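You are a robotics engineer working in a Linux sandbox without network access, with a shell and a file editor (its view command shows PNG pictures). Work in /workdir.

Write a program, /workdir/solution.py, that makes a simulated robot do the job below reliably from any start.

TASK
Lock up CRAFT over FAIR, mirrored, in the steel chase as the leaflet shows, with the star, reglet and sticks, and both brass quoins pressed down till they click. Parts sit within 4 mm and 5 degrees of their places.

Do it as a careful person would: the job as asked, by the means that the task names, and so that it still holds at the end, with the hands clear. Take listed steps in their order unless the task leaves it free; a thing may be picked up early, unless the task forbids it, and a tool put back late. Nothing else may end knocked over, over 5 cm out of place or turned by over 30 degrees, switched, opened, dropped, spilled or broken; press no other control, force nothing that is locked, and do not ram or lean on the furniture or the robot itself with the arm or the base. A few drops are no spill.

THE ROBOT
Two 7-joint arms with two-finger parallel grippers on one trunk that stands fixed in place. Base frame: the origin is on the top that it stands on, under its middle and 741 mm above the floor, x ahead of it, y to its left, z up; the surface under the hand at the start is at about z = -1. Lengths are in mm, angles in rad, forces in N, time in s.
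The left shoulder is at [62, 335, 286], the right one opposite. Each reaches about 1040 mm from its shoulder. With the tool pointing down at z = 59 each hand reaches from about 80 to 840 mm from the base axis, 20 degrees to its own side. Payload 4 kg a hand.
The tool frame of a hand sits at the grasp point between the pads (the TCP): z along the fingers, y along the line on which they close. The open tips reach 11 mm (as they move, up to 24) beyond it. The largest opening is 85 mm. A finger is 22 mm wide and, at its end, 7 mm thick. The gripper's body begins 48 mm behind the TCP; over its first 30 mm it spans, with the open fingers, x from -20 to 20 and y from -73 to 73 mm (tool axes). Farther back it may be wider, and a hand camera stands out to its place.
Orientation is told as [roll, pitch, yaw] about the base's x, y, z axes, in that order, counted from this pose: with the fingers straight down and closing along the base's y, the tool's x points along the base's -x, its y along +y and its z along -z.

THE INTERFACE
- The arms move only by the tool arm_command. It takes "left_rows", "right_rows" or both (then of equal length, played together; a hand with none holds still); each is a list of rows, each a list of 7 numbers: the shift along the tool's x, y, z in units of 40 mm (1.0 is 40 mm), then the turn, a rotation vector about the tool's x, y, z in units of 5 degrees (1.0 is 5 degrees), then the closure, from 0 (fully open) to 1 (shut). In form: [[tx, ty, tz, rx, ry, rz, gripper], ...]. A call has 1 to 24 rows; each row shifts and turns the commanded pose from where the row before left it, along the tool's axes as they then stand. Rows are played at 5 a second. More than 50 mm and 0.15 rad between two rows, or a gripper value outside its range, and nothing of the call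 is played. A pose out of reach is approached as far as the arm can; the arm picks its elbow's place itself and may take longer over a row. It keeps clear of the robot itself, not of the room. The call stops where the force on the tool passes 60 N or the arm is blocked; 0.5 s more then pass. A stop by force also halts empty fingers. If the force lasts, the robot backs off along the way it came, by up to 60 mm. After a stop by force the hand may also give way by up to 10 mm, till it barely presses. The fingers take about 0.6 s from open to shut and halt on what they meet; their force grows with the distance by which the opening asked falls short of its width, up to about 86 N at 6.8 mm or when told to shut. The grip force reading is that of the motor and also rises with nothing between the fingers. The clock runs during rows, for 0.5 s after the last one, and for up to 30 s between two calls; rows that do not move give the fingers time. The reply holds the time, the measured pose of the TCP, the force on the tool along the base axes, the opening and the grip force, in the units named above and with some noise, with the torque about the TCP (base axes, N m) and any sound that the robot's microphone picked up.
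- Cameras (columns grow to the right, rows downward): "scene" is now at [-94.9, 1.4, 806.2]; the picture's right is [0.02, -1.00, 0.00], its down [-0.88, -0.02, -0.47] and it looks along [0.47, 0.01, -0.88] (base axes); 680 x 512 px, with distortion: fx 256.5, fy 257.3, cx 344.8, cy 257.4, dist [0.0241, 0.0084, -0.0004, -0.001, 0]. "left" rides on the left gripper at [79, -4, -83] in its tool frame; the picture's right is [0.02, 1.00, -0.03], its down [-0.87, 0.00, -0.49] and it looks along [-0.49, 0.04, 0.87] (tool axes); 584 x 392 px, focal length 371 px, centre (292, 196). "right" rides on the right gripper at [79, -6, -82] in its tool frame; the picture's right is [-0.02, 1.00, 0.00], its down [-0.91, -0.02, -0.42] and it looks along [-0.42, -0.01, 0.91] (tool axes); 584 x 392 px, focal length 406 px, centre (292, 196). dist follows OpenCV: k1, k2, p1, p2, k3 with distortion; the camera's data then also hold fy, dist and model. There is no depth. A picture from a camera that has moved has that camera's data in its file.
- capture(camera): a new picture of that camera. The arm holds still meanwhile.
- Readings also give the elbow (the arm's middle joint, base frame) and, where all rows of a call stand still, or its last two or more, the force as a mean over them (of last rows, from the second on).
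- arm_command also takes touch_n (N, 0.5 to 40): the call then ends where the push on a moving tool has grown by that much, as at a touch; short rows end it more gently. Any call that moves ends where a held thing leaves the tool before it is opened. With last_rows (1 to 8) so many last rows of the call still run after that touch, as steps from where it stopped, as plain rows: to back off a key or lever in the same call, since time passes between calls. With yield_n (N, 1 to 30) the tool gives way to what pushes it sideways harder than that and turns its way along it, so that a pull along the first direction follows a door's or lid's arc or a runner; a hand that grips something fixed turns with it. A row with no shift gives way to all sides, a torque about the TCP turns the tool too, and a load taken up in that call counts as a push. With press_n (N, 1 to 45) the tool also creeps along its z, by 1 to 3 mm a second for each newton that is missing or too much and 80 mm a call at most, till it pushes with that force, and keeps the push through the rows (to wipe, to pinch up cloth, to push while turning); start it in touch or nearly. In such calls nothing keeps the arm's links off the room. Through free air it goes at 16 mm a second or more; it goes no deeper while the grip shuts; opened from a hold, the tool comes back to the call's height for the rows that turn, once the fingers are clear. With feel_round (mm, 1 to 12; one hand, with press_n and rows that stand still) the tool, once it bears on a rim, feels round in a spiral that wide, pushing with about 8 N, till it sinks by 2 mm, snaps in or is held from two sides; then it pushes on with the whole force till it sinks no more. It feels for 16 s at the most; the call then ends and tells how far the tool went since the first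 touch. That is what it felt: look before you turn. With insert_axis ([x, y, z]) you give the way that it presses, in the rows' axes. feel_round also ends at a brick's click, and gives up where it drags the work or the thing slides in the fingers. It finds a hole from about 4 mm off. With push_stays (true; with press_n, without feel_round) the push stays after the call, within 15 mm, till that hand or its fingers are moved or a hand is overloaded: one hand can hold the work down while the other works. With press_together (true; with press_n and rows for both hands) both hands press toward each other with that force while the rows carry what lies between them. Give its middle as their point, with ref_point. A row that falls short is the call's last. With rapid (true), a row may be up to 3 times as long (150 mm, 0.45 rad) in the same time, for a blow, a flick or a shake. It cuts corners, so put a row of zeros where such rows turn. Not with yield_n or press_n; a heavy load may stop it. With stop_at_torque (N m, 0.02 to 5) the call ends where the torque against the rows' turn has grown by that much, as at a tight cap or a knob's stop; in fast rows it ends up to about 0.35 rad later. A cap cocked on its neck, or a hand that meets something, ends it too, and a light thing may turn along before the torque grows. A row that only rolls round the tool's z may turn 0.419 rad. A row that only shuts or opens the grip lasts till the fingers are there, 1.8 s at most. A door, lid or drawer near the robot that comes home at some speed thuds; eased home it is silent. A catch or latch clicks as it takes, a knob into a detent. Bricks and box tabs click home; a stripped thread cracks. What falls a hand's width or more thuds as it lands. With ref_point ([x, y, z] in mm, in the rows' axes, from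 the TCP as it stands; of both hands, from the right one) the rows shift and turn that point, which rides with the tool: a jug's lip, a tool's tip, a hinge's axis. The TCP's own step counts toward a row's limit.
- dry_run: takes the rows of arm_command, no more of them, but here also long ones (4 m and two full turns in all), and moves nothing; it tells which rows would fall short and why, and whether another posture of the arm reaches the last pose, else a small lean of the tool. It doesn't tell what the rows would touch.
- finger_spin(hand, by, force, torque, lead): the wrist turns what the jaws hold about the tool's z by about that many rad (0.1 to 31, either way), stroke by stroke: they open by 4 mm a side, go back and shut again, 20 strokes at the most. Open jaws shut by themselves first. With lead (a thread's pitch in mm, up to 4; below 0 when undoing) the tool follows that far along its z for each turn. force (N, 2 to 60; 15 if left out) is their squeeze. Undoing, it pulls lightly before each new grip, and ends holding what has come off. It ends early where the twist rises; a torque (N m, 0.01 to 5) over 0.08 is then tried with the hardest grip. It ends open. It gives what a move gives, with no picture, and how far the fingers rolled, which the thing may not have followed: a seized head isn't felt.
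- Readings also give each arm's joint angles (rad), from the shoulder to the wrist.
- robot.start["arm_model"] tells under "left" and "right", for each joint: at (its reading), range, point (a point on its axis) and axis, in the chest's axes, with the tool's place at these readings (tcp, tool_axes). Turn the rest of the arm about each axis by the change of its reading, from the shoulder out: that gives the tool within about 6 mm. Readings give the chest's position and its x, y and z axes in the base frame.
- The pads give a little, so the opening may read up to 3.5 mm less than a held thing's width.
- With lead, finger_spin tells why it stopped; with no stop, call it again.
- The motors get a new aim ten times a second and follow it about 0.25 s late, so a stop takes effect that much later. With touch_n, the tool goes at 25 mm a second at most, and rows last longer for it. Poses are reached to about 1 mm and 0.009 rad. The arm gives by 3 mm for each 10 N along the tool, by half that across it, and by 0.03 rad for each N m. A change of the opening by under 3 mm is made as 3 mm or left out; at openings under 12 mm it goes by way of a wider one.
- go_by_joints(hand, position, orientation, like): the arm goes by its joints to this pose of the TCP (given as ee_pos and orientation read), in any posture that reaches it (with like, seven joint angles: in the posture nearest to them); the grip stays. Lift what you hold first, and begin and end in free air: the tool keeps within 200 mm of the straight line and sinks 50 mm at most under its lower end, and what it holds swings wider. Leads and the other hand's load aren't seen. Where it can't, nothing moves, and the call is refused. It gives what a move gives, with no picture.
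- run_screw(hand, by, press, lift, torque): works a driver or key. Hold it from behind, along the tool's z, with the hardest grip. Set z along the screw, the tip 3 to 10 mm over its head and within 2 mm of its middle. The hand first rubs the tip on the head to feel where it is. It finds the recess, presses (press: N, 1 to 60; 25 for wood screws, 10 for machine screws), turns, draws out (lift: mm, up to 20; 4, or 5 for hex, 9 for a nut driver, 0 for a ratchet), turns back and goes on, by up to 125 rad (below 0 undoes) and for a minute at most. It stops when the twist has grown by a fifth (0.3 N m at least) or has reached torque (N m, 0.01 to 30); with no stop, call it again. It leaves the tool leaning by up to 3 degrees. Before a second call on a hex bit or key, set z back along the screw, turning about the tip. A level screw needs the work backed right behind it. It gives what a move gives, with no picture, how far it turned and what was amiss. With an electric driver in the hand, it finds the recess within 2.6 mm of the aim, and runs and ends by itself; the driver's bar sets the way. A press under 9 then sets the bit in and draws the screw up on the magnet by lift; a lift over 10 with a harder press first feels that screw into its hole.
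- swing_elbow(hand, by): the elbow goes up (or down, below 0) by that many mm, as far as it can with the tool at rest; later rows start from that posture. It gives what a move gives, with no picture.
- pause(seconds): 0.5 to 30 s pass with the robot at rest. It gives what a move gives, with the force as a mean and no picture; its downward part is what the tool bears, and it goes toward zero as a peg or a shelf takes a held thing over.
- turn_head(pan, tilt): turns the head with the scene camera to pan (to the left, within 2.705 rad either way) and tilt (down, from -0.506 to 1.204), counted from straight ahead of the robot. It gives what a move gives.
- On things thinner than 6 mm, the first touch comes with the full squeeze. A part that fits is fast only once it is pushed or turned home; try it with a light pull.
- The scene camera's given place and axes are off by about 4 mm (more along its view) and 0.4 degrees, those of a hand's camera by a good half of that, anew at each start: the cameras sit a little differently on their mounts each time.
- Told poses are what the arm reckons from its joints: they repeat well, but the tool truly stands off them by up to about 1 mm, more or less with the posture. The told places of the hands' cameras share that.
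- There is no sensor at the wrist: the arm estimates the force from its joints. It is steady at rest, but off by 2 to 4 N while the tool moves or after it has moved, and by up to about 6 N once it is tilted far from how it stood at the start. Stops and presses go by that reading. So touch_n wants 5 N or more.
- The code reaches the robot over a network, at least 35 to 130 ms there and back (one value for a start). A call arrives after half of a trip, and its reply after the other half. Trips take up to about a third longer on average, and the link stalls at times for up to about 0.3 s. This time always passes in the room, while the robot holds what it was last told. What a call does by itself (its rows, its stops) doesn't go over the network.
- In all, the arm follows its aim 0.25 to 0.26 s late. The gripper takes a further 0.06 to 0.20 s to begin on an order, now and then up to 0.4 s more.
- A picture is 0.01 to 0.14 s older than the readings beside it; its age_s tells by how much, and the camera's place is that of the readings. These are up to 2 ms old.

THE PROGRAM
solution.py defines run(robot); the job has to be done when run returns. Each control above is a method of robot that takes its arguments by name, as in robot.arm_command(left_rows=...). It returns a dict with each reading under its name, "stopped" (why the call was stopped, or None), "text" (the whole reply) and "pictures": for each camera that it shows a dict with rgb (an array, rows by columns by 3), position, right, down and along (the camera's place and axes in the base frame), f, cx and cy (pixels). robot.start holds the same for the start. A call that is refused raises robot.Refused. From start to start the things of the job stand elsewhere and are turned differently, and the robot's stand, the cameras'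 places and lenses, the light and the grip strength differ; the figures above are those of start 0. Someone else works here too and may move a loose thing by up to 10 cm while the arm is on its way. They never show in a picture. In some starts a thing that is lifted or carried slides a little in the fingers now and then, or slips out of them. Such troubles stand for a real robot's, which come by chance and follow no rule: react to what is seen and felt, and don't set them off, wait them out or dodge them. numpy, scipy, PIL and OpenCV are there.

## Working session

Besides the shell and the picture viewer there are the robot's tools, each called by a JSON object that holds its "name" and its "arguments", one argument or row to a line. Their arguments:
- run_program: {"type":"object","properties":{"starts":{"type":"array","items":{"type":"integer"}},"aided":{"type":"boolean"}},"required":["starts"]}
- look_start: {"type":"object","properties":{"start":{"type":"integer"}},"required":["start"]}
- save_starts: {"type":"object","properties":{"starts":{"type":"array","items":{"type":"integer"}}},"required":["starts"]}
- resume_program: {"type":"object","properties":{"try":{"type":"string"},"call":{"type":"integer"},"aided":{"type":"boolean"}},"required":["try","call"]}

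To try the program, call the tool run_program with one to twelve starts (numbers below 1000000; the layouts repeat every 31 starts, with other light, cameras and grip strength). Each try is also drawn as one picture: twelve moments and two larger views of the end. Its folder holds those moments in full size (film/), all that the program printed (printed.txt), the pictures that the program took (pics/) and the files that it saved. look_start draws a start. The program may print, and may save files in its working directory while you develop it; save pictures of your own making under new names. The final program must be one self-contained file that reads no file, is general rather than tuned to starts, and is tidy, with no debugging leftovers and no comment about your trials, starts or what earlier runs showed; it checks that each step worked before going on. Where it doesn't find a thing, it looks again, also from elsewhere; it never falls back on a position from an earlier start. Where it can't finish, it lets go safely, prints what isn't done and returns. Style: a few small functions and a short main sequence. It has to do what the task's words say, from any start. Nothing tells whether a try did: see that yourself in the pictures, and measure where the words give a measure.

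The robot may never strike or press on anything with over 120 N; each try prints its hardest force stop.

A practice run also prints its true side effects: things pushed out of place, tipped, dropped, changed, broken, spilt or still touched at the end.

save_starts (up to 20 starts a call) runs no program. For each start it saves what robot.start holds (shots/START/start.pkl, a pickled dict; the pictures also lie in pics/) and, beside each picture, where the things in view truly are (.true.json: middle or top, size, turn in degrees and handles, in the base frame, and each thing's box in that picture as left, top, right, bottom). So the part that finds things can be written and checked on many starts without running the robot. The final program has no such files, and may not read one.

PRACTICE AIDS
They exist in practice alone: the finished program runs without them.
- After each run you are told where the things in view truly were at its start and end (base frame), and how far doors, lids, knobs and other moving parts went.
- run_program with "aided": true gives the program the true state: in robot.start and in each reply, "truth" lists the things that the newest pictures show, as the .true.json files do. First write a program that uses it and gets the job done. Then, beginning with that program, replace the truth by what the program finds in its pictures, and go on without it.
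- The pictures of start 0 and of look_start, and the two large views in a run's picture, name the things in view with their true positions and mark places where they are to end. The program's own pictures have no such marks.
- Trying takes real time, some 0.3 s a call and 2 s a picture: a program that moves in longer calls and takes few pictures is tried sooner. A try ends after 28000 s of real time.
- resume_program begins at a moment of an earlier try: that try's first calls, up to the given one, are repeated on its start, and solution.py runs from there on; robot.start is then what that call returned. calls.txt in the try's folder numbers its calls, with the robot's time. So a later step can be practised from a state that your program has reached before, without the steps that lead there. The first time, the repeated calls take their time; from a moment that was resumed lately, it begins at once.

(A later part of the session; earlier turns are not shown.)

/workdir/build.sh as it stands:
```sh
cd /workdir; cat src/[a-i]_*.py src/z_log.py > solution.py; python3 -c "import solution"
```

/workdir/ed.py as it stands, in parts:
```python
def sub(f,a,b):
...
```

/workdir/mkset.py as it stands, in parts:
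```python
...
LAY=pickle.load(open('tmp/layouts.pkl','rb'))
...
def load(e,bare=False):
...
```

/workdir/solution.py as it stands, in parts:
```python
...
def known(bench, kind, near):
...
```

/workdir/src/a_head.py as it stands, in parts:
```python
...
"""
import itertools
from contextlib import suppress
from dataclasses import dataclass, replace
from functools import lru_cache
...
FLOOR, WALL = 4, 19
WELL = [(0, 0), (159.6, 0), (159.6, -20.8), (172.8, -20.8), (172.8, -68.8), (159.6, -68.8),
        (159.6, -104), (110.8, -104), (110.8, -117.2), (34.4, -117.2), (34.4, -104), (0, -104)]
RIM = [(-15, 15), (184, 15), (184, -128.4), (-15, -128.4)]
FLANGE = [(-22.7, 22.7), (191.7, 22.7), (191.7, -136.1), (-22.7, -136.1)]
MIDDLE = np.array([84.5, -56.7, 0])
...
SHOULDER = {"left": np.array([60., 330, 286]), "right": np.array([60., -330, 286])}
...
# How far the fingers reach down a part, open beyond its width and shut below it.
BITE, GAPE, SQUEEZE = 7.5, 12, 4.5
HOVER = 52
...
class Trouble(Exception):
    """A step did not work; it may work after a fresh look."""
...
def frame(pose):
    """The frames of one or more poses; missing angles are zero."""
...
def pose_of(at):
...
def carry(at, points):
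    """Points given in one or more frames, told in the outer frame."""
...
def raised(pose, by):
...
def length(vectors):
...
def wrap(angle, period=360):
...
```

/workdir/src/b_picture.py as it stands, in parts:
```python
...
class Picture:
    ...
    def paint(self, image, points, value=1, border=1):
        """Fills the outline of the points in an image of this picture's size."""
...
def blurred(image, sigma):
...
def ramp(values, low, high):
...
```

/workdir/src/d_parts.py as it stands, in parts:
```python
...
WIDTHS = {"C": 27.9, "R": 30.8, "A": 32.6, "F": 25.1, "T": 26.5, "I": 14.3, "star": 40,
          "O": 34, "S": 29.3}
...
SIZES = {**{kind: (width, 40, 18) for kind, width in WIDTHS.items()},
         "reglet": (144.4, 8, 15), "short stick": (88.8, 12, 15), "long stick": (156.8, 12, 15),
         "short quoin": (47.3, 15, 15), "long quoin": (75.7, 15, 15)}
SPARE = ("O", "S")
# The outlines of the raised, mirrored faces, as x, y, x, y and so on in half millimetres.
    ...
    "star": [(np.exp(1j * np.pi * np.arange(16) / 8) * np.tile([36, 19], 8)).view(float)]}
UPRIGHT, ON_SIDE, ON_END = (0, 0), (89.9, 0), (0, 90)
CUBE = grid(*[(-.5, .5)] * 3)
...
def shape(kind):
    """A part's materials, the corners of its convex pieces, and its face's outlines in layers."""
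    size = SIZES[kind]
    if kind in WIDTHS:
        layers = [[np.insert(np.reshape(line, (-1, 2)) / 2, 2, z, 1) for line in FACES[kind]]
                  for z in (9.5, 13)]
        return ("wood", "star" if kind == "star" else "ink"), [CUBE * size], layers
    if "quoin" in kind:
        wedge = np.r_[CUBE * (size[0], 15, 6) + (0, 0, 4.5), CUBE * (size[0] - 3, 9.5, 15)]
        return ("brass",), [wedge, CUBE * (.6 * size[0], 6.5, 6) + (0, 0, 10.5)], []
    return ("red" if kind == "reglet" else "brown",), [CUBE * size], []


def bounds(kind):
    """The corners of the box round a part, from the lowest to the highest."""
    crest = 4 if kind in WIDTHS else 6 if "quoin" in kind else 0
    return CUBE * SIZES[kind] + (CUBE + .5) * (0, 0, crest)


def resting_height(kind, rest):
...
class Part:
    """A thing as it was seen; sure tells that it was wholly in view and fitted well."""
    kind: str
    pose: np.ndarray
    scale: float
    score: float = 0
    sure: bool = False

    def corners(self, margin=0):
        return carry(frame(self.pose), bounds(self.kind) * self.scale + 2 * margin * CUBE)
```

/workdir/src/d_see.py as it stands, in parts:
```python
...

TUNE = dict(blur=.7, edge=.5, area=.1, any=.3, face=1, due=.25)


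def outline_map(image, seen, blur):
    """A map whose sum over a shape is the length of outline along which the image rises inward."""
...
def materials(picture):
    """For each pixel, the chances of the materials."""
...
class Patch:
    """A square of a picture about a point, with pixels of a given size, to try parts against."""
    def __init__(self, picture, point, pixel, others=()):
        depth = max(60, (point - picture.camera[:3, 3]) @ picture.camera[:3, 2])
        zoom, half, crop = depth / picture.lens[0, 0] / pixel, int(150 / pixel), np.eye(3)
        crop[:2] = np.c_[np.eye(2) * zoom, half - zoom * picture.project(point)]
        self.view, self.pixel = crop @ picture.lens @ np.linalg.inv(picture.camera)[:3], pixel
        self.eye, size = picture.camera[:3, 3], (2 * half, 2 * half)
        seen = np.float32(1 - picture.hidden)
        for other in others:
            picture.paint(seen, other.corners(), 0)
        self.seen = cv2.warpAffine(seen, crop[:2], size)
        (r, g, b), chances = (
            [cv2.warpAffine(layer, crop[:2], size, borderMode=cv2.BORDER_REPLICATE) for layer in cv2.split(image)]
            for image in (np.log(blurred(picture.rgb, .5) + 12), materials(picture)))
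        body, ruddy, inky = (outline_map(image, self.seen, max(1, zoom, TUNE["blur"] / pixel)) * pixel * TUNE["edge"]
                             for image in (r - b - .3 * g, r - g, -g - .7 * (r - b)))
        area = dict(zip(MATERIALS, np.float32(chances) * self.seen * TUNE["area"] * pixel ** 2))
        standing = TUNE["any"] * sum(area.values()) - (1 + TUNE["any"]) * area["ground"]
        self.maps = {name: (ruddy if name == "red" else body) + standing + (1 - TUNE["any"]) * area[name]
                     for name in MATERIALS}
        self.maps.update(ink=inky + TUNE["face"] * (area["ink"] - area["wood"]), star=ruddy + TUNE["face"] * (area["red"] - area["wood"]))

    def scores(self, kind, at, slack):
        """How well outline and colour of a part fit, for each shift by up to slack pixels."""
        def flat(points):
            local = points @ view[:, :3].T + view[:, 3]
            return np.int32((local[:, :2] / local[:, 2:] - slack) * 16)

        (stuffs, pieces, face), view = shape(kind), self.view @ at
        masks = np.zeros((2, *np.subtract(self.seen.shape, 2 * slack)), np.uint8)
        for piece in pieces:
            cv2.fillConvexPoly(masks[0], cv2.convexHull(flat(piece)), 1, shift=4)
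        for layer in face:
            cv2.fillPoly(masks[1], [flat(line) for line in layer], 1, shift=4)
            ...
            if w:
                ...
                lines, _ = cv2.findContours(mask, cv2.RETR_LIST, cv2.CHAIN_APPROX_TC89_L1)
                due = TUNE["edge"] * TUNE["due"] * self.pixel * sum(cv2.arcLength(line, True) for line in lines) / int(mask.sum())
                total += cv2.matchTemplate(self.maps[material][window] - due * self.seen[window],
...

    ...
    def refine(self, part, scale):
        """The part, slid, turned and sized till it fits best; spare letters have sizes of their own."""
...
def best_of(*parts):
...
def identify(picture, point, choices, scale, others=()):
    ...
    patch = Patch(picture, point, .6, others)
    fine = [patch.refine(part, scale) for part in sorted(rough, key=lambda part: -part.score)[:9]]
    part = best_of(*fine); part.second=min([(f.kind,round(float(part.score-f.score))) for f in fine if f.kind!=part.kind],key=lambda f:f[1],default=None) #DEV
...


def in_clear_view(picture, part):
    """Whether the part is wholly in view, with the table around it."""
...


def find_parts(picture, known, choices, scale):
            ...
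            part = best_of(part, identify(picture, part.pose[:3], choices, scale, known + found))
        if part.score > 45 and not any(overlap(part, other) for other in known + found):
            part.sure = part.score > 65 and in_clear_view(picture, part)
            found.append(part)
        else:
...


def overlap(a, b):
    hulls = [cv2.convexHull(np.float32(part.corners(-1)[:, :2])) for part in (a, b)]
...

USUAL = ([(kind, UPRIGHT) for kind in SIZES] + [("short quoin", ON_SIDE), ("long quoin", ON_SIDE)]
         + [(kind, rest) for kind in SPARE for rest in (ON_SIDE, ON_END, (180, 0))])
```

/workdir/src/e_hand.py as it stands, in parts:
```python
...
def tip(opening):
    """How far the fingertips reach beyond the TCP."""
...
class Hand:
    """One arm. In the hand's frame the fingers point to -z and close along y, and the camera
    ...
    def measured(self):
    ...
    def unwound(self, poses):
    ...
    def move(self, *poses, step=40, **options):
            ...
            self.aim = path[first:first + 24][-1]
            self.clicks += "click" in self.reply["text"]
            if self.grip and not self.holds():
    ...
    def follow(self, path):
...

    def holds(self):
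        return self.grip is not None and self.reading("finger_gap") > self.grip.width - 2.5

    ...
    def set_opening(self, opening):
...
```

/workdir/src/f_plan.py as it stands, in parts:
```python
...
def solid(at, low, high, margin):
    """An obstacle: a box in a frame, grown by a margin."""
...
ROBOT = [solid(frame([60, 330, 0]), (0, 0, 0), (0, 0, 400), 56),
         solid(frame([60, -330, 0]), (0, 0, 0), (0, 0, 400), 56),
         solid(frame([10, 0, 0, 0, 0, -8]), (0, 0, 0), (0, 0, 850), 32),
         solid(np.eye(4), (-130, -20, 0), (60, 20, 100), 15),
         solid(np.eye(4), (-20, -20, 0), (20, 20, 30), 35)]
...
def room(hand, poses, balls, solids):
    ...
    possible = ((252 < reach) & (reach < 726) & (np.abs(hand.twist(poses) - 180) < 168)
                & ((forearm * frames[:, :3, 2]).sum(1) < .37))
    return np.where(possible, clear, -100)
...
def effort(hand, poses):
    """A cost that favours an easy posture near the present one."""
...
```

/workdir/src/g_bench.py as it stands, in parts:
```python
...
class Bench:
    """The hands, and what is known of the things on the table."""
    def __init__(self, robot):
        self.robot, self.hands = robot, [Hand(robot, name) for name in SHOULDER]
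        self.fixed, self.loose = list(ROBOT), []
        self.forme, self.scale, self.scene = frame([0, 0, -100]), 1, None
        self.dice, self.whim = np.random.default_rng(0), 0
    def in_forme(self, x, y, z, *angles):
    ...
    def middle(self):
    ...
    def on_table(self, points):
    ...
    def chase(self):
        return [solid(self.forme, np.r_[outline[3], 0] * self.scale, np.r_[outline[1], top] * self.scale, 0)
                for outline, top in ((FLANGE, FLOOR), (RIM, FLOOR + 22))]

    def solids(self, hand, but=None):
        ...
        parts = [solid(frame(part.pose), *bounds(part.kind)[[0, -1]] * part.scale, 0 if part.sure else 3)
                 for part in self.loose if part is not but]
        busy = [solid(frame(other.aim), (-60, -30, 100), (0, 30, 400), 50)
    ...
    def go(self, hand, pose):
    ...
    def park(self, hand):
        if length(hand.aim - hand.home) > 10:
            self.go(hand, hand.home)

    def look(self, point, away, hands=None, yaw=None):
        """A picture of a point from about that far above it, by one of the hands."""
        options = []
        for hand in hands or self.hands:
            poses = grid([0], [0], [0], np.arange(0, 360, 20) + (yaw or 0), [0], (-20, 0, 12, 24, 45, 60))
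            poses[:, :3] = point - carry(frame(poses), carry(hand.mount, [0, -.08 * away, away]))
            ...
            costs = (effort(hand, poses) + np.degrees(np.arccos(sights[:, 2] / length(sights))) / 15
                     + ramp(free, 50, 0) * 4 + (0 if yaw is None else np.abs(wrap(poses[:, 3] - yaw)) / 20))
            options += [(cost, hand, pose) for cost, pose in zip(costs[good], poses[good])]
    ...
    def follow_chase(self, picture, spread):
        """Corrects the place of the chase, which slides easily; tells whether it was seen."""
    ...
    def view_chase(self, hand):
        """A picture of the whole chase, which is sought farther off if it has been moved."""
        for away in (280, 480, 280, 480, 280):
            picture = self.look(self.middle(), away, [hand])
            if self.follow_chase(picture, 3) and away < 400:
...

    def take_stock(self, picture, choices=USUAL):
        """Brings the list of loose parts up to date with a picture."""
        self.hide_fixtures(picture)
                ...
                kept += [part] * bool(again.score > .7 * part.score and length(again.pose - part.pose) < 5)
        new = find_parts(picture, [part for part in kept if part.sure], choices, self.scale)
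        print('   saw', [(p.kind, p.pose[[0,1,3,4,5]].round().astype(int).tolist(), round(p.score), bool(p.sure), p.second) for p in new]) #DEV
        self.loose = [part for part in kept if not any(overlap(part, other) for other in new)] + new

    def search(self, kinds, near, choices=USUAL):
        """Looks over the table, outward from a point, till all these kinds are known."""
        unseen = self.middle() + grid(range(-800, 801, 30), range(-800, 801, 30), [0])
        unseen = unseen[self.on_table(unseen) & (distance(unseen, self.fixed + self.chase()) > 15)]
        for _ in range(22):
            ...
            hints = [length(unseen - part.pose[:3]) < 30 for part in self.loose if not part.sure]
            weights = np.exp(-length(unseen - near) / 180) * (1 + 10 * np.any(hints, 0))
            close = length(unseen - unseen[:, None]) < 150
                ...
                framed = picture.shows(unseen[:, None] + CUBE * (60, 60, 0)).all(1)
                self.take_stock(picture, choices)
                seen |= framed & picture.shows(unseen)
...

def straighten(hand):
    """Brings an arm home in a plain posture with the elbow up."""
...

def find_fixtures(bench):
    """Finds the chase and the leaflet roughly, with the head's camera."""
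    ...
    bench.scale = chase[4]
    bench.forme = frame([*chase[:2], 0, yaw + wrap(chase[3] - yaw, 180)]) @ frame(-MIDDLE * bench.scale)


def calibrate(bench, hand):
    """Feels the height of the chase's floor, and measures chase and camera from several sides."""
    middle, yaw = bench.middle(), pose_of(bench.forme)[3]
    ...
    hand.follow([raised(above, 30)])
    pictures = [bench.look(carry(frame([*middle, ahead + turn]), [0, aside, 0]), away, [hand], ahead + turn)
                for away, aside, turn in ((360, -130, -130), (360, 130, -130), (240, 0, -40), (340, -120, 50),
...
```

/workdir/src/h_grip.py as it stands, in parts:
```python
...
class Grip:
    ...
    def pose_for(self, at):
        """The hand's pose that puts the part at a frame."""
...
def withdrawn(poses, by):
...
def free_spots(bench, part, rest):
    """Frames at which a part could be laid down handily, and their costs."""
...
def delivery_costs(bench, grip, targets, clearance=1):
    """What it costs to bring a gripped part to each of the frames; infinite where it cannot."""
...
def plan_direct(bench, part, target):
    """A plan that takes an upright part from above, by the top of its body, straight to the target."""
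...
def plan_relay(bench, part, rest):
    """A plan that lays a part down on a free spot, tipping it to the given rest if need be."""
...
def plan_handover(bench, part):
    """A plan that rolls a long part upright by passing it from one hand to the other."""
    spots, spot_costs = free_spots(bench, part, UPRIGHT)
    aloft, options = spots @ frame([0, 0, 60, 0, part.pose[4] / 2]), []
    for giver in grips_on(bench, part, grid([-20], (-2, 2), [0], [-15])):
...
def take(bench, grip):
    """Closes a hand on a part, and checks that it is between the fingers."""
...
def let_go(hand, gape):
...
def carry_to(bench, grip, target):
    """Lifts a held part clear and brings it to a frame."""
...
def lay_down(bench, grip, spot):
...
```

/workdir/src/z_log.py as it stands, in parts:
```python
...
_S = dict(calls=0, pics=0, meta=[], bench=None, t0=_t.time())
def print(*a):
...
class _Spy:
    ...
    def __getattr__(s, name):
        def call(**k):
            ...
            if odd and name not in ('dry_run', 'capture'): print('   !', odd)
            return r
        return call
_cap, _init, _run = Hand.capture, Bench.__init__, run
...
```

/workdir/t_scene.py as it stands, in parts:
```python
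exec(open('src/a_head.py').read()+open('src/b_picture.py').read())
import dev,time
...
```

View /tmp/m.png

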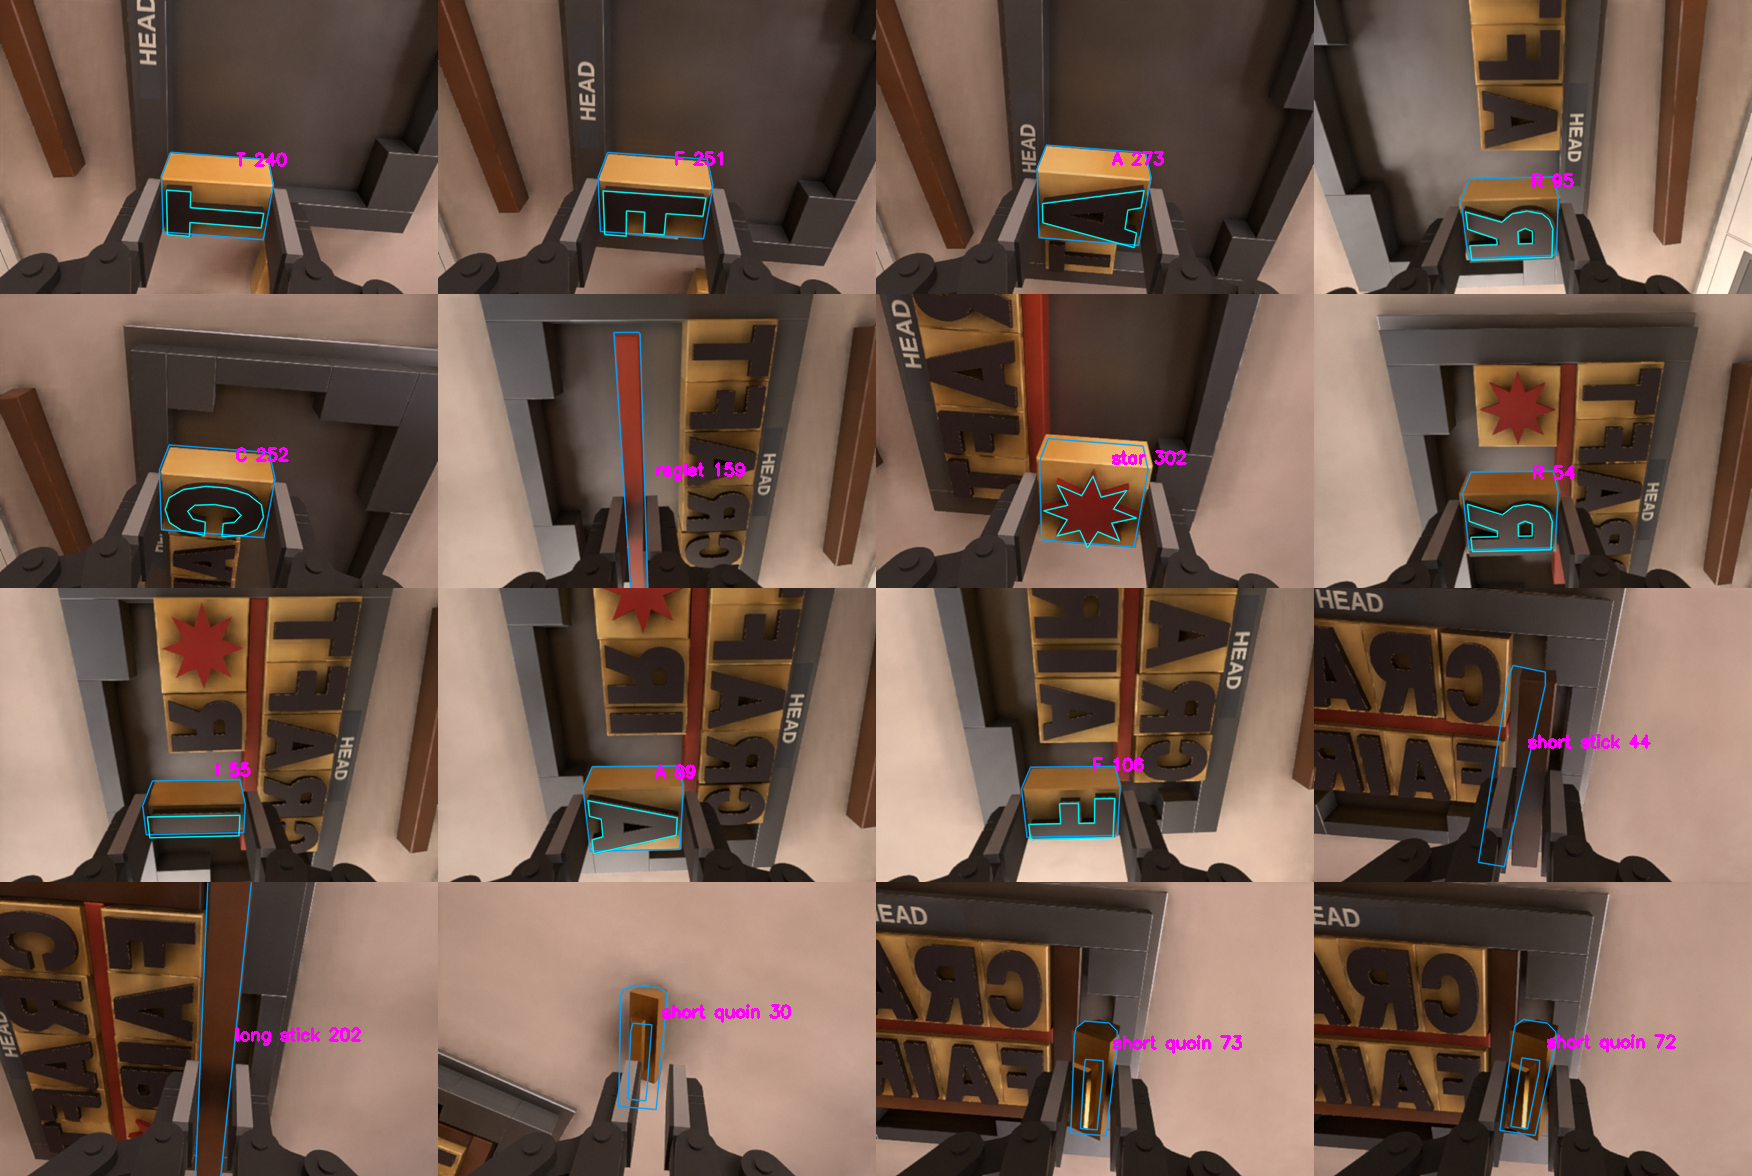

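```bash
cd /workdir && cp -r src tmp/src_011 && python3 - <<'E'
from ed import sub
sub('a_head.py','7.5, 12, 4.5','7.5, 12, 9')
sub('d_parts.py','UPRIGHT, ON_SIDE, ON_END = (0, 0), (89.9, 0), (0, 90)','UPRIGHT, ON_SIDE, ON_END, FACE_DOWN = (0, 0), (89.9, 0), (0, 90), (180, 0)')
sub('d_parts.py','''    def corners(self, margin=0):
        return carry(frame(self.pose), bounds(self.kind) * self.scale + 2 * margin * CUBE)
''','''    def corners(self, margin=0):
        return carry(frame(self.pose), bounds(self.kind) * self.scale + 2 * margin * CUBE)

    def overlaps(self, other):
        hulls = [cv2.convexHull(np.float32(part.corners(-1)[:, :2])) for part in (self, other)]
        return cv2.intersectConvexConvex(*hulls)[0] > 20

    def is_like(self, other):
        """Whether two readings of one thing come to the same for the job."""
        x, _, z, _ = np.diag(frame(self.pose).T @ frame(other.pose))
        if self.kind in SPARE or self.kind != other.kind:
            return self.kind in SPARE and other.kind in SPARE
        if self.kind in "CRAFT" and not self.pose[4:].any():
            return x > 0 and z > .9
        return z > .9 or z < -.9 and self.kind in SPACERS


def guises(tumbled):
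    """The kinds and rests to look for; the tumbled kinds may lie on any face."""
    return [(kind, rest) for kind in SIZES for rest in (UPRIGHT, ON_SIDE, ON_END, FACE_DOWN)
            if rest == UPRIGHT or rest == ON_SIDE and kind in QUOINS + tumbled
            or kind in tumbled and kind in WIDTHS]
''')
sub('d_parts.py','SPARE = ("O", "S")','SPARE, QUOINS = ("O", "S"), ("short quoin", "long quoin")\nSPACERS = ("reglet", "short stick", "long stick")')
sub('d_parts.py','''    if "quoin" in kind:''','''    if kind in QUOINS:''')
sub('d_parts.py','''6 if "quoin" in kind else''','''6 if kind in QUOINS else''')
sub('d_parts.py','wholly in view and fitted well','wholly in view and left no doubt')
s=open('src/d_see.py').read()
s=s.replace('TUNE = dict(blur=.7, edge=.5, area=.1, any=.3, face=1, due=.25)\n\n\n','')
a=s.index('        (r, g, b), chances = ('); b=s.index('    def scores(')
s=s[:a]+'''        layers = np.dstack([np.log(blurred(picture.rgb, .5) + 12), materials(picture)])
        r, g, b, *chances = (cv2.warpAffine(layer, crop[:2], size, borderMode=cv2.BORDER_REPLICATE)
                             for layer in cv2.split(layers))
        body, ruddy, inky = (outline_map(image, self.seen, max(1, zoom, .7 / pixel)) * pixel / 2
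                             for image in (r - b - .3 * g, r - g, -g - .7 * (r - b)))
        area = dict(zip(MATERIALS, np.float32(chances) * self.seen * pixel ** 2 / 10))
        standing = .3 * sum(area.values()) - 1.3 * area["ground"]
        self.maps = {name: (ruddy if name == "red" else body) + standing + .7 * area[name]
                     for name in MATERIALS}
        self.maps.update(ink=inky + 2 * (area["ink"] - area["wood"]),
                         star=ruddy + 2 * (area["red"] - area["wood"]))

'''+s[b:]
s=s.replace('''due = TUNE["edge"] * TUNE["due"] * self.pixel * sum(cv2.arcLength(line, True) for line in lines) / int(mask.sum())''','''outline = self.pixel * sum(cv2.arcLength(line, True) for line in lines)
                due = .1 * outline / int(mask.sum())''')
s=s[:s.index('    fine = [patch.refine(')]+'''    fine = [patch.refine(part, scale) for part in sorted(rough, key=lambda part: -part.score)[:22]]
    part = best_of(*fine)
    rivals = [other.score for other in fine if part.overlaps(other) and not part.is_like(other)]
    part.second = round(max([0, *rivals])) #DEV
    part.sure = part.score > 1.04 * max([65, *rivals]) and in_clear_view(picture, part)
    return part


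'''+s[s.index('def in_clear_view'):s.index('def overlap')]
s=s.replace('''not any(overlap(part, other) for other in known + found):
            part.sure = part.score > 65 and in_clear_view(picture, part)
''','''not any(map(part.overlaps, known + found)):
''')
open('src/d_see.py','w').write(s)

sub('e_hand.py','''self.clicks += "click" in self.reply["text"]''','''self.clicks += bool(re.search("heard:.*(snap|click)", self.reply["text"]))''')
sub('a_head.py','import itertools\n','import itertools\nimport re\n')
sub('e_hand.py','self.grip.width - 2.5','self.grip.width - 4')
sub('e_hand.py','''    def holds(self):''','''    def straighten(self):
        """Takes a plain posture with the elbow up, over the hand's home."""
        way = self.side * self.robot.start["arm_model"][self.name]["axis"][0][2]
        self.reply = self.robot.go_by_joints(
            hand=self.name, position=[*self.home[:2].tolist(), 400],
            orientation=[0, 0, float(np.radians(wrap(self.home[3])))],
            like=[float(.66 * way), .15, 0, 1.45, 0, 1.55, 0])
        self.aim = self.unwound(self.measured())
        self.follow([self.home])

    def contorted(self):
        return abs(self.reading("joint angles")[2]) > 1.2

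    def holds(self):''')
sub('f_plan.py','''                & ((forearm''','''                & (np.abs(bearing) < 2.6) & ((forearm''')

s=open('src/g_bench.py').read()
s=s[:s.index('def straighten(hand)')]+s[s.index('def find_fixtures'):]
open('src/g_bench.py','w').write(s)
sub('g_bench.py','''        self.fixed, self.loose = list(ROBOT), []
''','''        self.fixed, self.loose, self.seated = list(ROBOT), [], []
        self.tumbled, self.last_seen = SPARE, None
''')
sub('g_bench.py','''        return [solid(self.forme, np.r_[outline[3], 0] * self.scale, np.r_[outline[1], top] * self.scale, 0)
                for outline, top in ((FLANGE, FLOOR), (RIM, FLOOR + 22))]
''','''        """The floor and the four walls of the chase as obstacles."""
        (left, foot), (right, head), (width, depth) = RIM[3], RIM[1], WELL[6]
        boxes = [((*FLANGE[3], 0), (*FLANGE[1], FLOOR)),
                 ((left, 0, 0), (right, head, WALL)), ((left, foot, 0), (right, depth, WALL)),
                 ((left, foot, 0), (0, head, WALL)), ((width, foot, 0), (right, head, WALL))]
        return [solid(self.forme, *box * self.scale, 0) for box in np.array(boxes)]
''')
sub('g_bench.py','for part in self.loose if part is not but]','for part in self.loose + self.seated if part is not but]')
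sub('g_bench.py','''            self.go(hand, hand.home)
''','''            self.go(hand, hand.home)
            if hand.contorted():
                print('   STRAIGHTEN', hand.name, hand.reading("joint angles")) #DEV
                hand.straighten()
''')
sub('g_bench.py','''    def look(self, point, away, hands=None, yaw=None):
        """A picture of a point from about that far above it, by one of the hands."""
        options = []
        for hand in hands or self.hands:
''','''    def look(self, point, away, by=None, yaw=None, insist=True):
        """A picture of a point from about that far above it; a hand and its yaw may be wished for."""
        options = []
        for hand in [by] if by and insist else self.hands:
''')
sub('g_bench.py','''                     + ramp(free, 50, 0) * 4 + (0 if''','''                     + 2.5 * (hand is not by) + ramp(free, 50, 0) * 4 + (0 if''')
sub('g_bench.py','self.look(self.middle(), away, [hand])','self.look(self.middle(), away, hand)')
sub('g_bench.py','away, [hand], ahead + turn)','away, hand, ahead + turn)')
sub('g_bench.py','''    def take_stock(self, picture, choices=USUAL):
        """Brings the list of loose parts up to date with a picture."""''','''    def take_stock(self, picture):
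        """Brings the list of loose parts up to date with a picture; gives the new ones."""''')
sub('g_bench.py','if part.sure], choices, self.scale)','if part.sure], guises(self.tumbled), self.scale)')
sub('g_bench.py','''not any(overlap(part, other) for other in new)] + new
''','''not any(map(part.overlaps, new))] + new
        return new
''')
sub('g_bench.py','''    def search(self, kinds, near, choices=USUAL):
        """Looks over the table, outward from a point, till all these kinds are known."""''','''    def search(self, kinds):
        """Looks over the table, outward from where a part was last seen, till these are known."""''')
sub('g_bench.py','''unseen[self.on_table(unseen) & (distance''','''unseen[self.on_table(unseen) & (unseen[:, 0] > -120) & (distance''')
sub('g_bench.py','length(unseen - near)','length(unseen - self.last_seen)')
sub('g_bench.py','self.take_stock(picture, choices)','self.take_stock(picture)')
sub('g_bench.py','''@ frame(-MIDDLE * bench.scale)


def calibrate''','''@ frame(-MIDDLE * bench.scale)
    bench.last_seen = bench.middle()


def calibrate''')
E
cat > src/i_job.py <<'E'
# ---------------------------------------------------------------- the job

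@dataclass
class Place:
    """Where a part belongs in the forme, how high the fingertips are as it is let go, and its
    way there: steps of x, y and z off that pose and of the dip of its leading end."""
    kind: str
    x: float
    y: float
    yaw: float
    tips: float
    way: list


def line_of_type(kinds, y, tips):
    """Each block slides up against the head or the reglet, then left against its neighbour."""
    ends = np.cumsum([WIDTHS[kind] for kind in kinds])
    way = [(9, -5, 0, 0), (9, 1.3, 0, 0), (-1.3, 1.3, 0, 0)]
    return [Place(kind, end - WIDTHS[kind] / 2, y, 0, tips, way) for kind, end in zip(kinds, ends)]


# A stick slides in over the rim, packs the type and backs off. Sticks and quoins dip one end
# into their slot, find its wall with that end and level out.
PLACES = [*line_of_type("CRAFT"[::-1], -20, WALL + 1.5),
          Place("reglet", 72.2, -44, 0, FLOOR + 9,
                [(8, -24, 0, 0), (-2.5, -24, 0, 0), (-1.2, -24, 0, 0)]),
          *line_of_type(["star", *"FAIR"[::-1]], -68, FLOOR + 19),
          Place("short stick", 148.9, -44.4, -90, FLOOR + 23,
                [(8, -7, 2.5, 0), (-1.5, -7, 2.5, 0), (3, -7, 2.5, 0), (3, -7, .5, 6),
                 (3, 2, .5, 6), (3, 1, 0, 0)]),
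          Place("long stick", 78.4, -94, 0, FLOOR + 23,
                [(8, -7, 2.5, 0), (8, 1.5, 2.5, 0), (8, -2.1, 2.5, 0), (8, -2.1, .5, 4),
                 (-2, -2.1, .5, 4), (.4, -2.1, .5, 4), (.4, -2.1, 0, 0)]),
          Place("short quoin", 165.7, -44.8, 90, WALL + 2,
                [(0, 5, 5, 12), (0, -3.5, 5, 12), (0, -2.2, 0, 0)]),
          Place("long quoin", 72.6, -110.1, 0, WALL + 2,
                [(5, 0, 4, 8), (-3.5, 0, 4, 8), (-2.5, 0, 0, 0)])]


def over(bench, place, x, y, height, dip=0):
    """The frame of a part off its place, with its middle at a height."""
    return bench.in_forme(place.x, place.y, 0) @ frame([x, y, height, place.yaw, 0, -dip])


def plan_for(bench, part, place):
    """The next moves that bring a part nearer to its place, or None."""
    plan = (plan_direct(bench, part, over(bench, place, *place.way[0][:2], HOVER))
            or plan_relay(bench, part, UPRIGHT) or plan_handover(bench, part)
            or plan_relay(bench, part, ON_SIDE))
    print('  plan', plan and [(g.hand.name, g.pose.round().tolist(), round(float(g.width), 1), g.pose_for(t).round().tolist()) for g, t in plan]) #DEV
    return plan


def locate(bench, place):
    """Finds the part for a place and measures it from close by, as the hand comes for it."""
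    for turn in (0, 80, -80, 160):
        bench.search([place.kind])
        parts = [part for part in bench.loose if part.kind == place.kind]
        if not parts:
            break
        part = min(parts, key=lambda part: (not part.sure, length(part.pose[:3] - bench.middle())))
        plan, bench.last_seen = plan_for(bench, part, place), part.pose[:3]
        hand, yaw = (plan[0][0].hand, plan[0][0].pose[3] + turn) if plan else (None, None)
        picture = bench.look(part.pose[:3], 190 + .7 * SIZES[part.kind][0], hand, yaw, insist=False)
        bench.loose.remove(part)
        for seen in bench.take_stock(picture):
            if seen.kind == part.kind and seen.sure and length((seen.pose - part.pose)[:2]) < 30:
                return seen
    bench.loose = [replace(part, sure=False) for part in bench.loose]
    raise Trouble(f"no {place.kind} is found")


def fetch(bench, place):
    """Takes the part for a place, turns it upright if need be, and holds it over that place."""
    for _ in range(5):
        plan = plan_for(bench, locate(bench, place), place)
        if not plan:
            raise Trouble(f"the {place.kind} cannot be reached")
        grip, target = plan[0]
        take(bench, grip)
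        grip.hand.capture() #DEV
        for taker, spot in plan[1:]:
            carry_to(bench, grip, target)
            take(bench, taker)
            taker.hand.capture() #DEV
            let_go(grip.hand, 10)
            bench.park(grip.hand)
            grip, target = taker, spot
        if target[2, 3] > HOVER - 1:
            carry_to(bench, grip, target)
            return grip
        lay_down(bench, grip, target)
    raise Trouble(f"the {place.kind} does not come to lie handily")


def set_in(bench, grip, place):
    """Lowers a held part beside its place, slides it home and lets go."""
    hand = grip.hand
    picture = hand.capture()
    held = Part(place.kind, pose_of(picture.hand @ np.linalg.inv(grip.hold)), bench.scale)
    again = Patch(picture, held.pose[:3], .6).refine(held, bench.scale) #DEV
    print('   held', pose_of(np.linalg.inv(frame(held.pose)) @ frame(again.pose))[[0, 1, 3]], round(again.scale / bench.scale, 3), round(again.score)) #DEV
    picture.paint(picture.hidden, held.corners(3))
    if not bench.follow_chase(picture, 1.5):
        bench.view_chase(hand)
        bench.go(hand, grip.pose_for(over(bench, place, *place.way[0][:2], HOVER)))
    height = place.tips * bench.scale + tip(grip.width) - grip.hold[2, 3]
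    first, *others = [grip.pose_for(over(bench, place, x, y, height + z, dip))
                      for x, y, z, dip in place.way]
    ok = hand.move(raised(first, 20), first, step=4, touch_n=8)
    print('   down', ok, (hand.measured() - first)[2].round(1), bench.forme[:3, :3].T @ hand.reading("wrist_force")) #DEV
    if hand.measured()[2] > first[2] + 3.5:
        raise Trouble(f"the {place.kind} does not go down")
    for pose in others:
        ok = hand.move(pose, step=3, touch_n=16)
        print('   slide', ok, bench.forme[:3, :3].T @ hand.reading("wrist_force"), bench.forme[:3, :3].T @ (hand.measured() - pose)[:3]) #DEV
    if hand.measured()[2] > others[-1][2] + 3.5:
        raise Trouble(f"the {place.kind} does not go in")
    let_go(hand, 3)


def push_reglet(bench, hand, place):
    """Pushes the reglet against the first line with the sides of both fingers."""
    hand.opening = 70
    ways = [hand.unwound([pose_of(bench.in_forme(place.x, y, FLOOR)
                                  @ frame([0, -11, tip(70) + 2.5, yaw])) for y in (-76, -47, -52)])
            for yaw in (90, -90)]
    start, end, back = min(ways, key=lambda way: effort(hand, way)[0])
    bench.go(hand, raised(start, 35))
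    if not hand.move(start, step=5, touch_n=7):
        raise Trouble("the fingers do not get behind the reglet")
    hand.move(end, step=3, touch_n=9)
    hand.follow([back, raised(back, 45)])


def press(bench, hand, place):
    """Feels with the shut fingers that a stick is down, or presses a quoin till it clicks."""
    quoin = place.kind in QUOINS
    top = over(bench, place, *place.way[-1][:2], (WALL + 6 * quoin) * bench.scale)
    outward = 0 if quoin else -5.5 * np.sign(place.yaw + 1)
    home = np.r_[carry(top, [0, outward, tip(0)]), hand.aim[3:]]
    hand.set_opening(0)
    hand.move(raised(home, 24), raised(home, -4), step=2.5, touch_n=6)
    print('   touch', (hand.measured()[2] - home[2]).round(1), hand.reading("wrist_force"), hand.clicks) #DEV
    for force in (20, 32, 45):
        if quoin and not hand.clicks and hand.measured()[2] < home[2] + 10:
            hand.move(*[hand.aim] * 6, press_n=force)
            hand.trust_reading(1)
            print('   press', (hand.measured()[2] - home[2]).round(1), hand.reading("wrist_force"), hand.clicks) #DEV
    proud = hand.measured()[2] - home[2]
    hand.follow([raised(home, 45)])
    if proud > 2.5 or quoin and not hand.clicks:
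        raise Trouble(f"the {place.kind} is not home")


def check(bench, hand, place):
    """Looks whether a part sits in its place."""
    picture = bench.view_chase(hand)
    due = bench.in_forme(place.x, place.y, FLOOR + SIZES[place.kind][2] / 2, place.yaw)
    part = Part(place.kind, pose_of(due), bench.scale, sure=True)
    seen = Patch(picture, due[:3, 3], .6).refine(part, bench.scale)
    print('   CHECK', place.kind, pose_of(np.linalg.inv(due) @ frame(seen.pose))[[0, 1, 3]], round(seen.score)) #DEV
    bench.seated.append(part)


def recover(bench):
    """Frees the hands after a failed step; what is still held goes back on the table."""
    for hand in sorted(bench.hands, key=Hand.holds):
        with suppress(Trouble):
            if hand.holds():
                put_aside(bench, hand.grip)
        with suppress(Trouble):
            if hand.grip:
                hand.capture() #DEV
                bench.last_seen, bench.tumbled = hand.aim[:3] * (1, 1, 0), (hand.grip.part.kind,)
                let_go(hand, 8)
                bench.look(bench.last_seen, 300) #DEV
            elif hand.aim[2] < 130:
                hand.move(withdrawn(hand.aim, 50), step=15)
            bench.park(hand)


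def persist(bench, step, *arguments):
    """Does a step; after a failure it frees the hands and tries in another way."""
    for bench.whim in range(6):
        try:
            return step(bench, *arguments)
        except (Trouble, bench.robot.Refused) as trouble:
            print('TROUBLE', trouble) #DEV
            recover(bench)
            reason = str(trouble)
    raise Trouble(reason)


def lock_in(bench, place):
    print(place.kind, bench.whim, max(h.reply['clock'] for h in bench.hands)) #DEV
    for hand in bench.hands:
        hand.clicks = 0
        if hand.contorted():
            bench.park(hand)
    grip = fetch(bench, place)
    set_in(bench, grip, place)
    if place.kind == "reglet":
        push_reglet(bench, grip.hand, place)
    elif place.kind not in WIDTHS:
        press(bench, grip.hand, place)
    check(bench, grip.hand, place)
    bench.tumbled = SPARE


def clear_view(bench):
    """Takes both arms up and out to their sides."""
    for hand in bench.hands:
        hand.move(np.r_[hand.aim[:2], 400, hand.aim[3:]])
    for hand in bench.hands:
        hand.move(np.r_[400, 380 * hand.side, 400, hand.aim[3:]])
        hand.straighten()


def run(robot):
    bench = Bench(robot)
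    try:
        clear_view(bench)
        persist(bench, find_fixtures)
        for hand in bench.hands:
            persist(bench, calibrate, hand)
        bench.search([place.kind for place in PLACES])
        for place in PLACES:
            persist(bench, lock_in, place)
    except (Trouble, robot.Refused) as trouble:
        missing = ", ".join(place.kind for place in PLACES[len(bench.seated):])
        print(f"Not done, since {trouble}. Not in place: {missing}.")
    recover(bench)


E
cat >> src/h_grip.py <<'E'
def put_aside(bench, grip):
    """Lays a held part on a free spot, on the face that is now its lowest."""
    def tilt(rest):
        return length(frame([0, 0, 0, 0, *rest])[2, :3] - held[2, :3])

    held = frame(grip.hand.aim) @ np.linalg.inv(grip.hold)
    rest = min((UPRIGHT, ON_SIDE, ON_END, FACE_DOWN), key=tilt)
    spots, costs = free_spots(bench, grip.part, rest)
    lay_down(bench, grip, spots[np.argmin(costs + delivery_costs(bench, grip, spots))])


E
python3 - <<'E'
from ed import sub
sub('h_grip.py','''    spots, spot_costs = free_spots(bench, part, UPRIGHT)
    aloft''','''    if abs(frame(part.pose)[2, 1]) < .9:
        return None
    spots, spot_costs = free_spots(bench, part, UPRIGHT)
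    aloft''')
sub('z_log.py',"            return r\n","""            for h in ('left','right'):
                q = r.get(h+'_joint angles')
                if q is not None and (abs(q[2]) > 1) != _S.get(h, False): _S[h] = abs(q[2]) > 1; print('   posture', h, q, r[h+'_ee_pos'])
            return r
""")
E
sh build.sh; cat > off.py <<'E'
"""offline planner test over the layouts"""
import os; os.environ['OPENBLAS_NUM_THREADS']='1'
import rl
from mkset import *
class FH(Hand):
    def move(s,*poses,step=40,**k): s.aim=np.array(poses[-1],float); return True
    def trust_reading(s,x): pass
    def can_follow(s,p): return True
    def contorted(s): return False
    def capture(s): return s
    def holds(s): return s.grip is not None
    def reading(s,w): return s.opening+SQUEEZE if w=='finger_gap' else Hand.reading(s,w)
def mk(s):
    L=LAY[s]; r=type('R',(),dict(start=dev.start(s),Refused=KeyError))(); b=Bench(r); b.hands=[FH(r,n) for n in SHOULDER]
    for h in b.hands: h.aim=h.home.copy()
    b.forme,b.scale,b.fixed=L['forme'],L['k'],L['fixed']; b.on_table=lambda p:(abs(p[:,1])<600)&(p[:,0]<900)
    for t in L['parts']:
        rest=ON_SIDE if t['tilt'] else UPRIGHT; yaw=t['yaw']
        for e in SET:
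            if e['start']%31==s and e['truth']:
                for q in e['parts']:
                    if q['kind']==t['kind'] and length(q['pose'][:2]-t['xy'])<12: yaw,rest=q['pose'][3],tuple(q['pose'][4:])
        b.loose.append(Part(t['kind'],np.array([*t['xy'],resting_height(t['kind'],rest)*L['k'],yaw+SPIN*b.dice.random(),*rest]),L['k'],100,True))
    return b
SET=pickle.load(open('tmp/set.pkl','rb')); SPIN=float(os.environ.get('SPIN',0))
rl.print=lambda *a:None
def sim(s):
    b=mk(s); out=[]; t0=time.time()
    for pl in PLACES:
        o=''
        try:
            for _ in range(4):
                ps=[p for p in b.loose if p.kind==pl.kind]
                if not ps: o='?'; break
                part=min(ps,key=lambda p:length(p.pose[:3]-b.middle())); plan=plan_for(b,part,pl)
                if not plan: raise Trouble(f'unreach {part.pose.round()}')
                h=b.look(part.pose[:3],190+.7*SIZES[part.kind][0],plan[0][0].hand,plan[0][0].pose[3],False)
                v=carry(frame(h.aim),h.mount[:3,3])-part.pose[:3]; a=np.degrees(np.arccos(v[2]/length(v))); o+=('x' if h is not plan[0][0].hand else '')+(f'({a:.0f})' if a>22 else '')
                plan=plan_for(b,part,pl)
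                if not plan: raise Trouble(f'unreach2 {part.pose.round()}')
                g,t=plan[0]; g.width=max(g.width,9); take(b,g)
                for g2,t2 in plan[1:]: carry_to(b,g,t); take(b,g2); let_go(g.hand,10); b.park(g.hand); g,t=g2,t2; o+='H'
                if t[2,3]>HOVER-1: carry_to(b,g,t); let_go(g.hand,3); b.look(b.middle(),280,g.hand); break
                lay_down(b,g,t); o+='r'
        except Trouble as e:
            o+=' FAIL '+str(e)
            for h in b.hands: h.aim=h.home.copy(); h.grip=None
            b.loose=[p for p in b.loose if p is not part]
        if o: out.append(f'{pl.kind}:{o}')
    return f"{s} {time.time()-t0:.0f}s "+', '.join(out)
if __name__=='__main__':
    with Pool(2) as pool:
        for x in pool.imap(sim,[int(a) for a in sys.argv[1:]] or range(31)): print(x,flush=True)
E
timeout 570 python3 off.py
```

```text
0 4s F:(25), A:(25), short quoin:r, long quoin:Hr
1 7s short quoin:rr, long quoin:(40)Hr
2 15s T:(39)r, A:r, F:r, short quoin:r, long quoin:Hr
3 7s R:(39)r, short quoin:r, long quoin:Hr
4 13s reglet:r, R:(26)r, short quoin:rrr, long quoin:(40)Hr
5 8s R:r, I:(26), short quoin:r, long quoin:Hr
6 8s R:r, long stick:r, short quoin:r, long quoin:(42)Hr
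7 14s T:(25), A:(25), R: FAIL unreach [-36. 317.   9. -75.   0.   0.], A:(25), short stick:(37), short quoin:(25)r, long quoin:Hr
8 4s A:?, long stick:x, short quoin:r, long quoin:Hr
9 9s R:(43)r, F:(43)r, short quoin:r, long quoin:Hr
10 15s short quoin:rrrr, long quoin:Hr
11 11s R:(39)r, reglet:(26)r, R:?, short quoin:r, long quoin:Hr
12 19s star:(36)r, I:(36)r, short quoin:rrrr, long quoin:(36)Hr
13 11s star:r, R:(37)r, short quoin:r, long quoin:Hr
14 16s R:(25), R:(25), A:x, short quoin:rrrr, long quoin:Hr
15 8s R:(46)r, short quoin:r, long quoin:(24)Hr
16 9s F:r, C:r, F:?, short quoin:(43)r(23), long quoin:Hr
17 4s reglet:x, short stick:?, short quoin:r, long quoin:Hr
18 16s R:(44)r, reglet:r, R:r, short stick:(24)r, short quoin:r
19 23s A:r, A:r, short quoin:rrrr, long quoin:Hr
20 11s F:r, I:r, short quoin:r, long quoin:Hr
21 6s A:(23)r, short quoin:r, long quoin:(39)Hr
22 4s short stick:(38)r, short quoin:r, long quoin:Hr
23 14s F:r, I:(38)r, A:?, short quoin:rr, long quoin:Hr
24 8s T:r, short quoin:r, long quoin:Hr
25 17s R:(39)r, F:(37), short quoin:rrrr, long quoin:Hr
26 4s I:x(41), short quoin:r, long quoin:Hr
27 19s reglet:(26), R:(26)r, F:?, short stick:(25), short quoin:rrrr, long quoin:Hr
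28 7s R:(40)r, short quoin:r, long quoin:Hr
29 9s short stick:(24)r, short quoin:r, long quoin:rHr
30 11s A:(37)r, short stick:(25), short quoin:rr, long quoin:Hr
```

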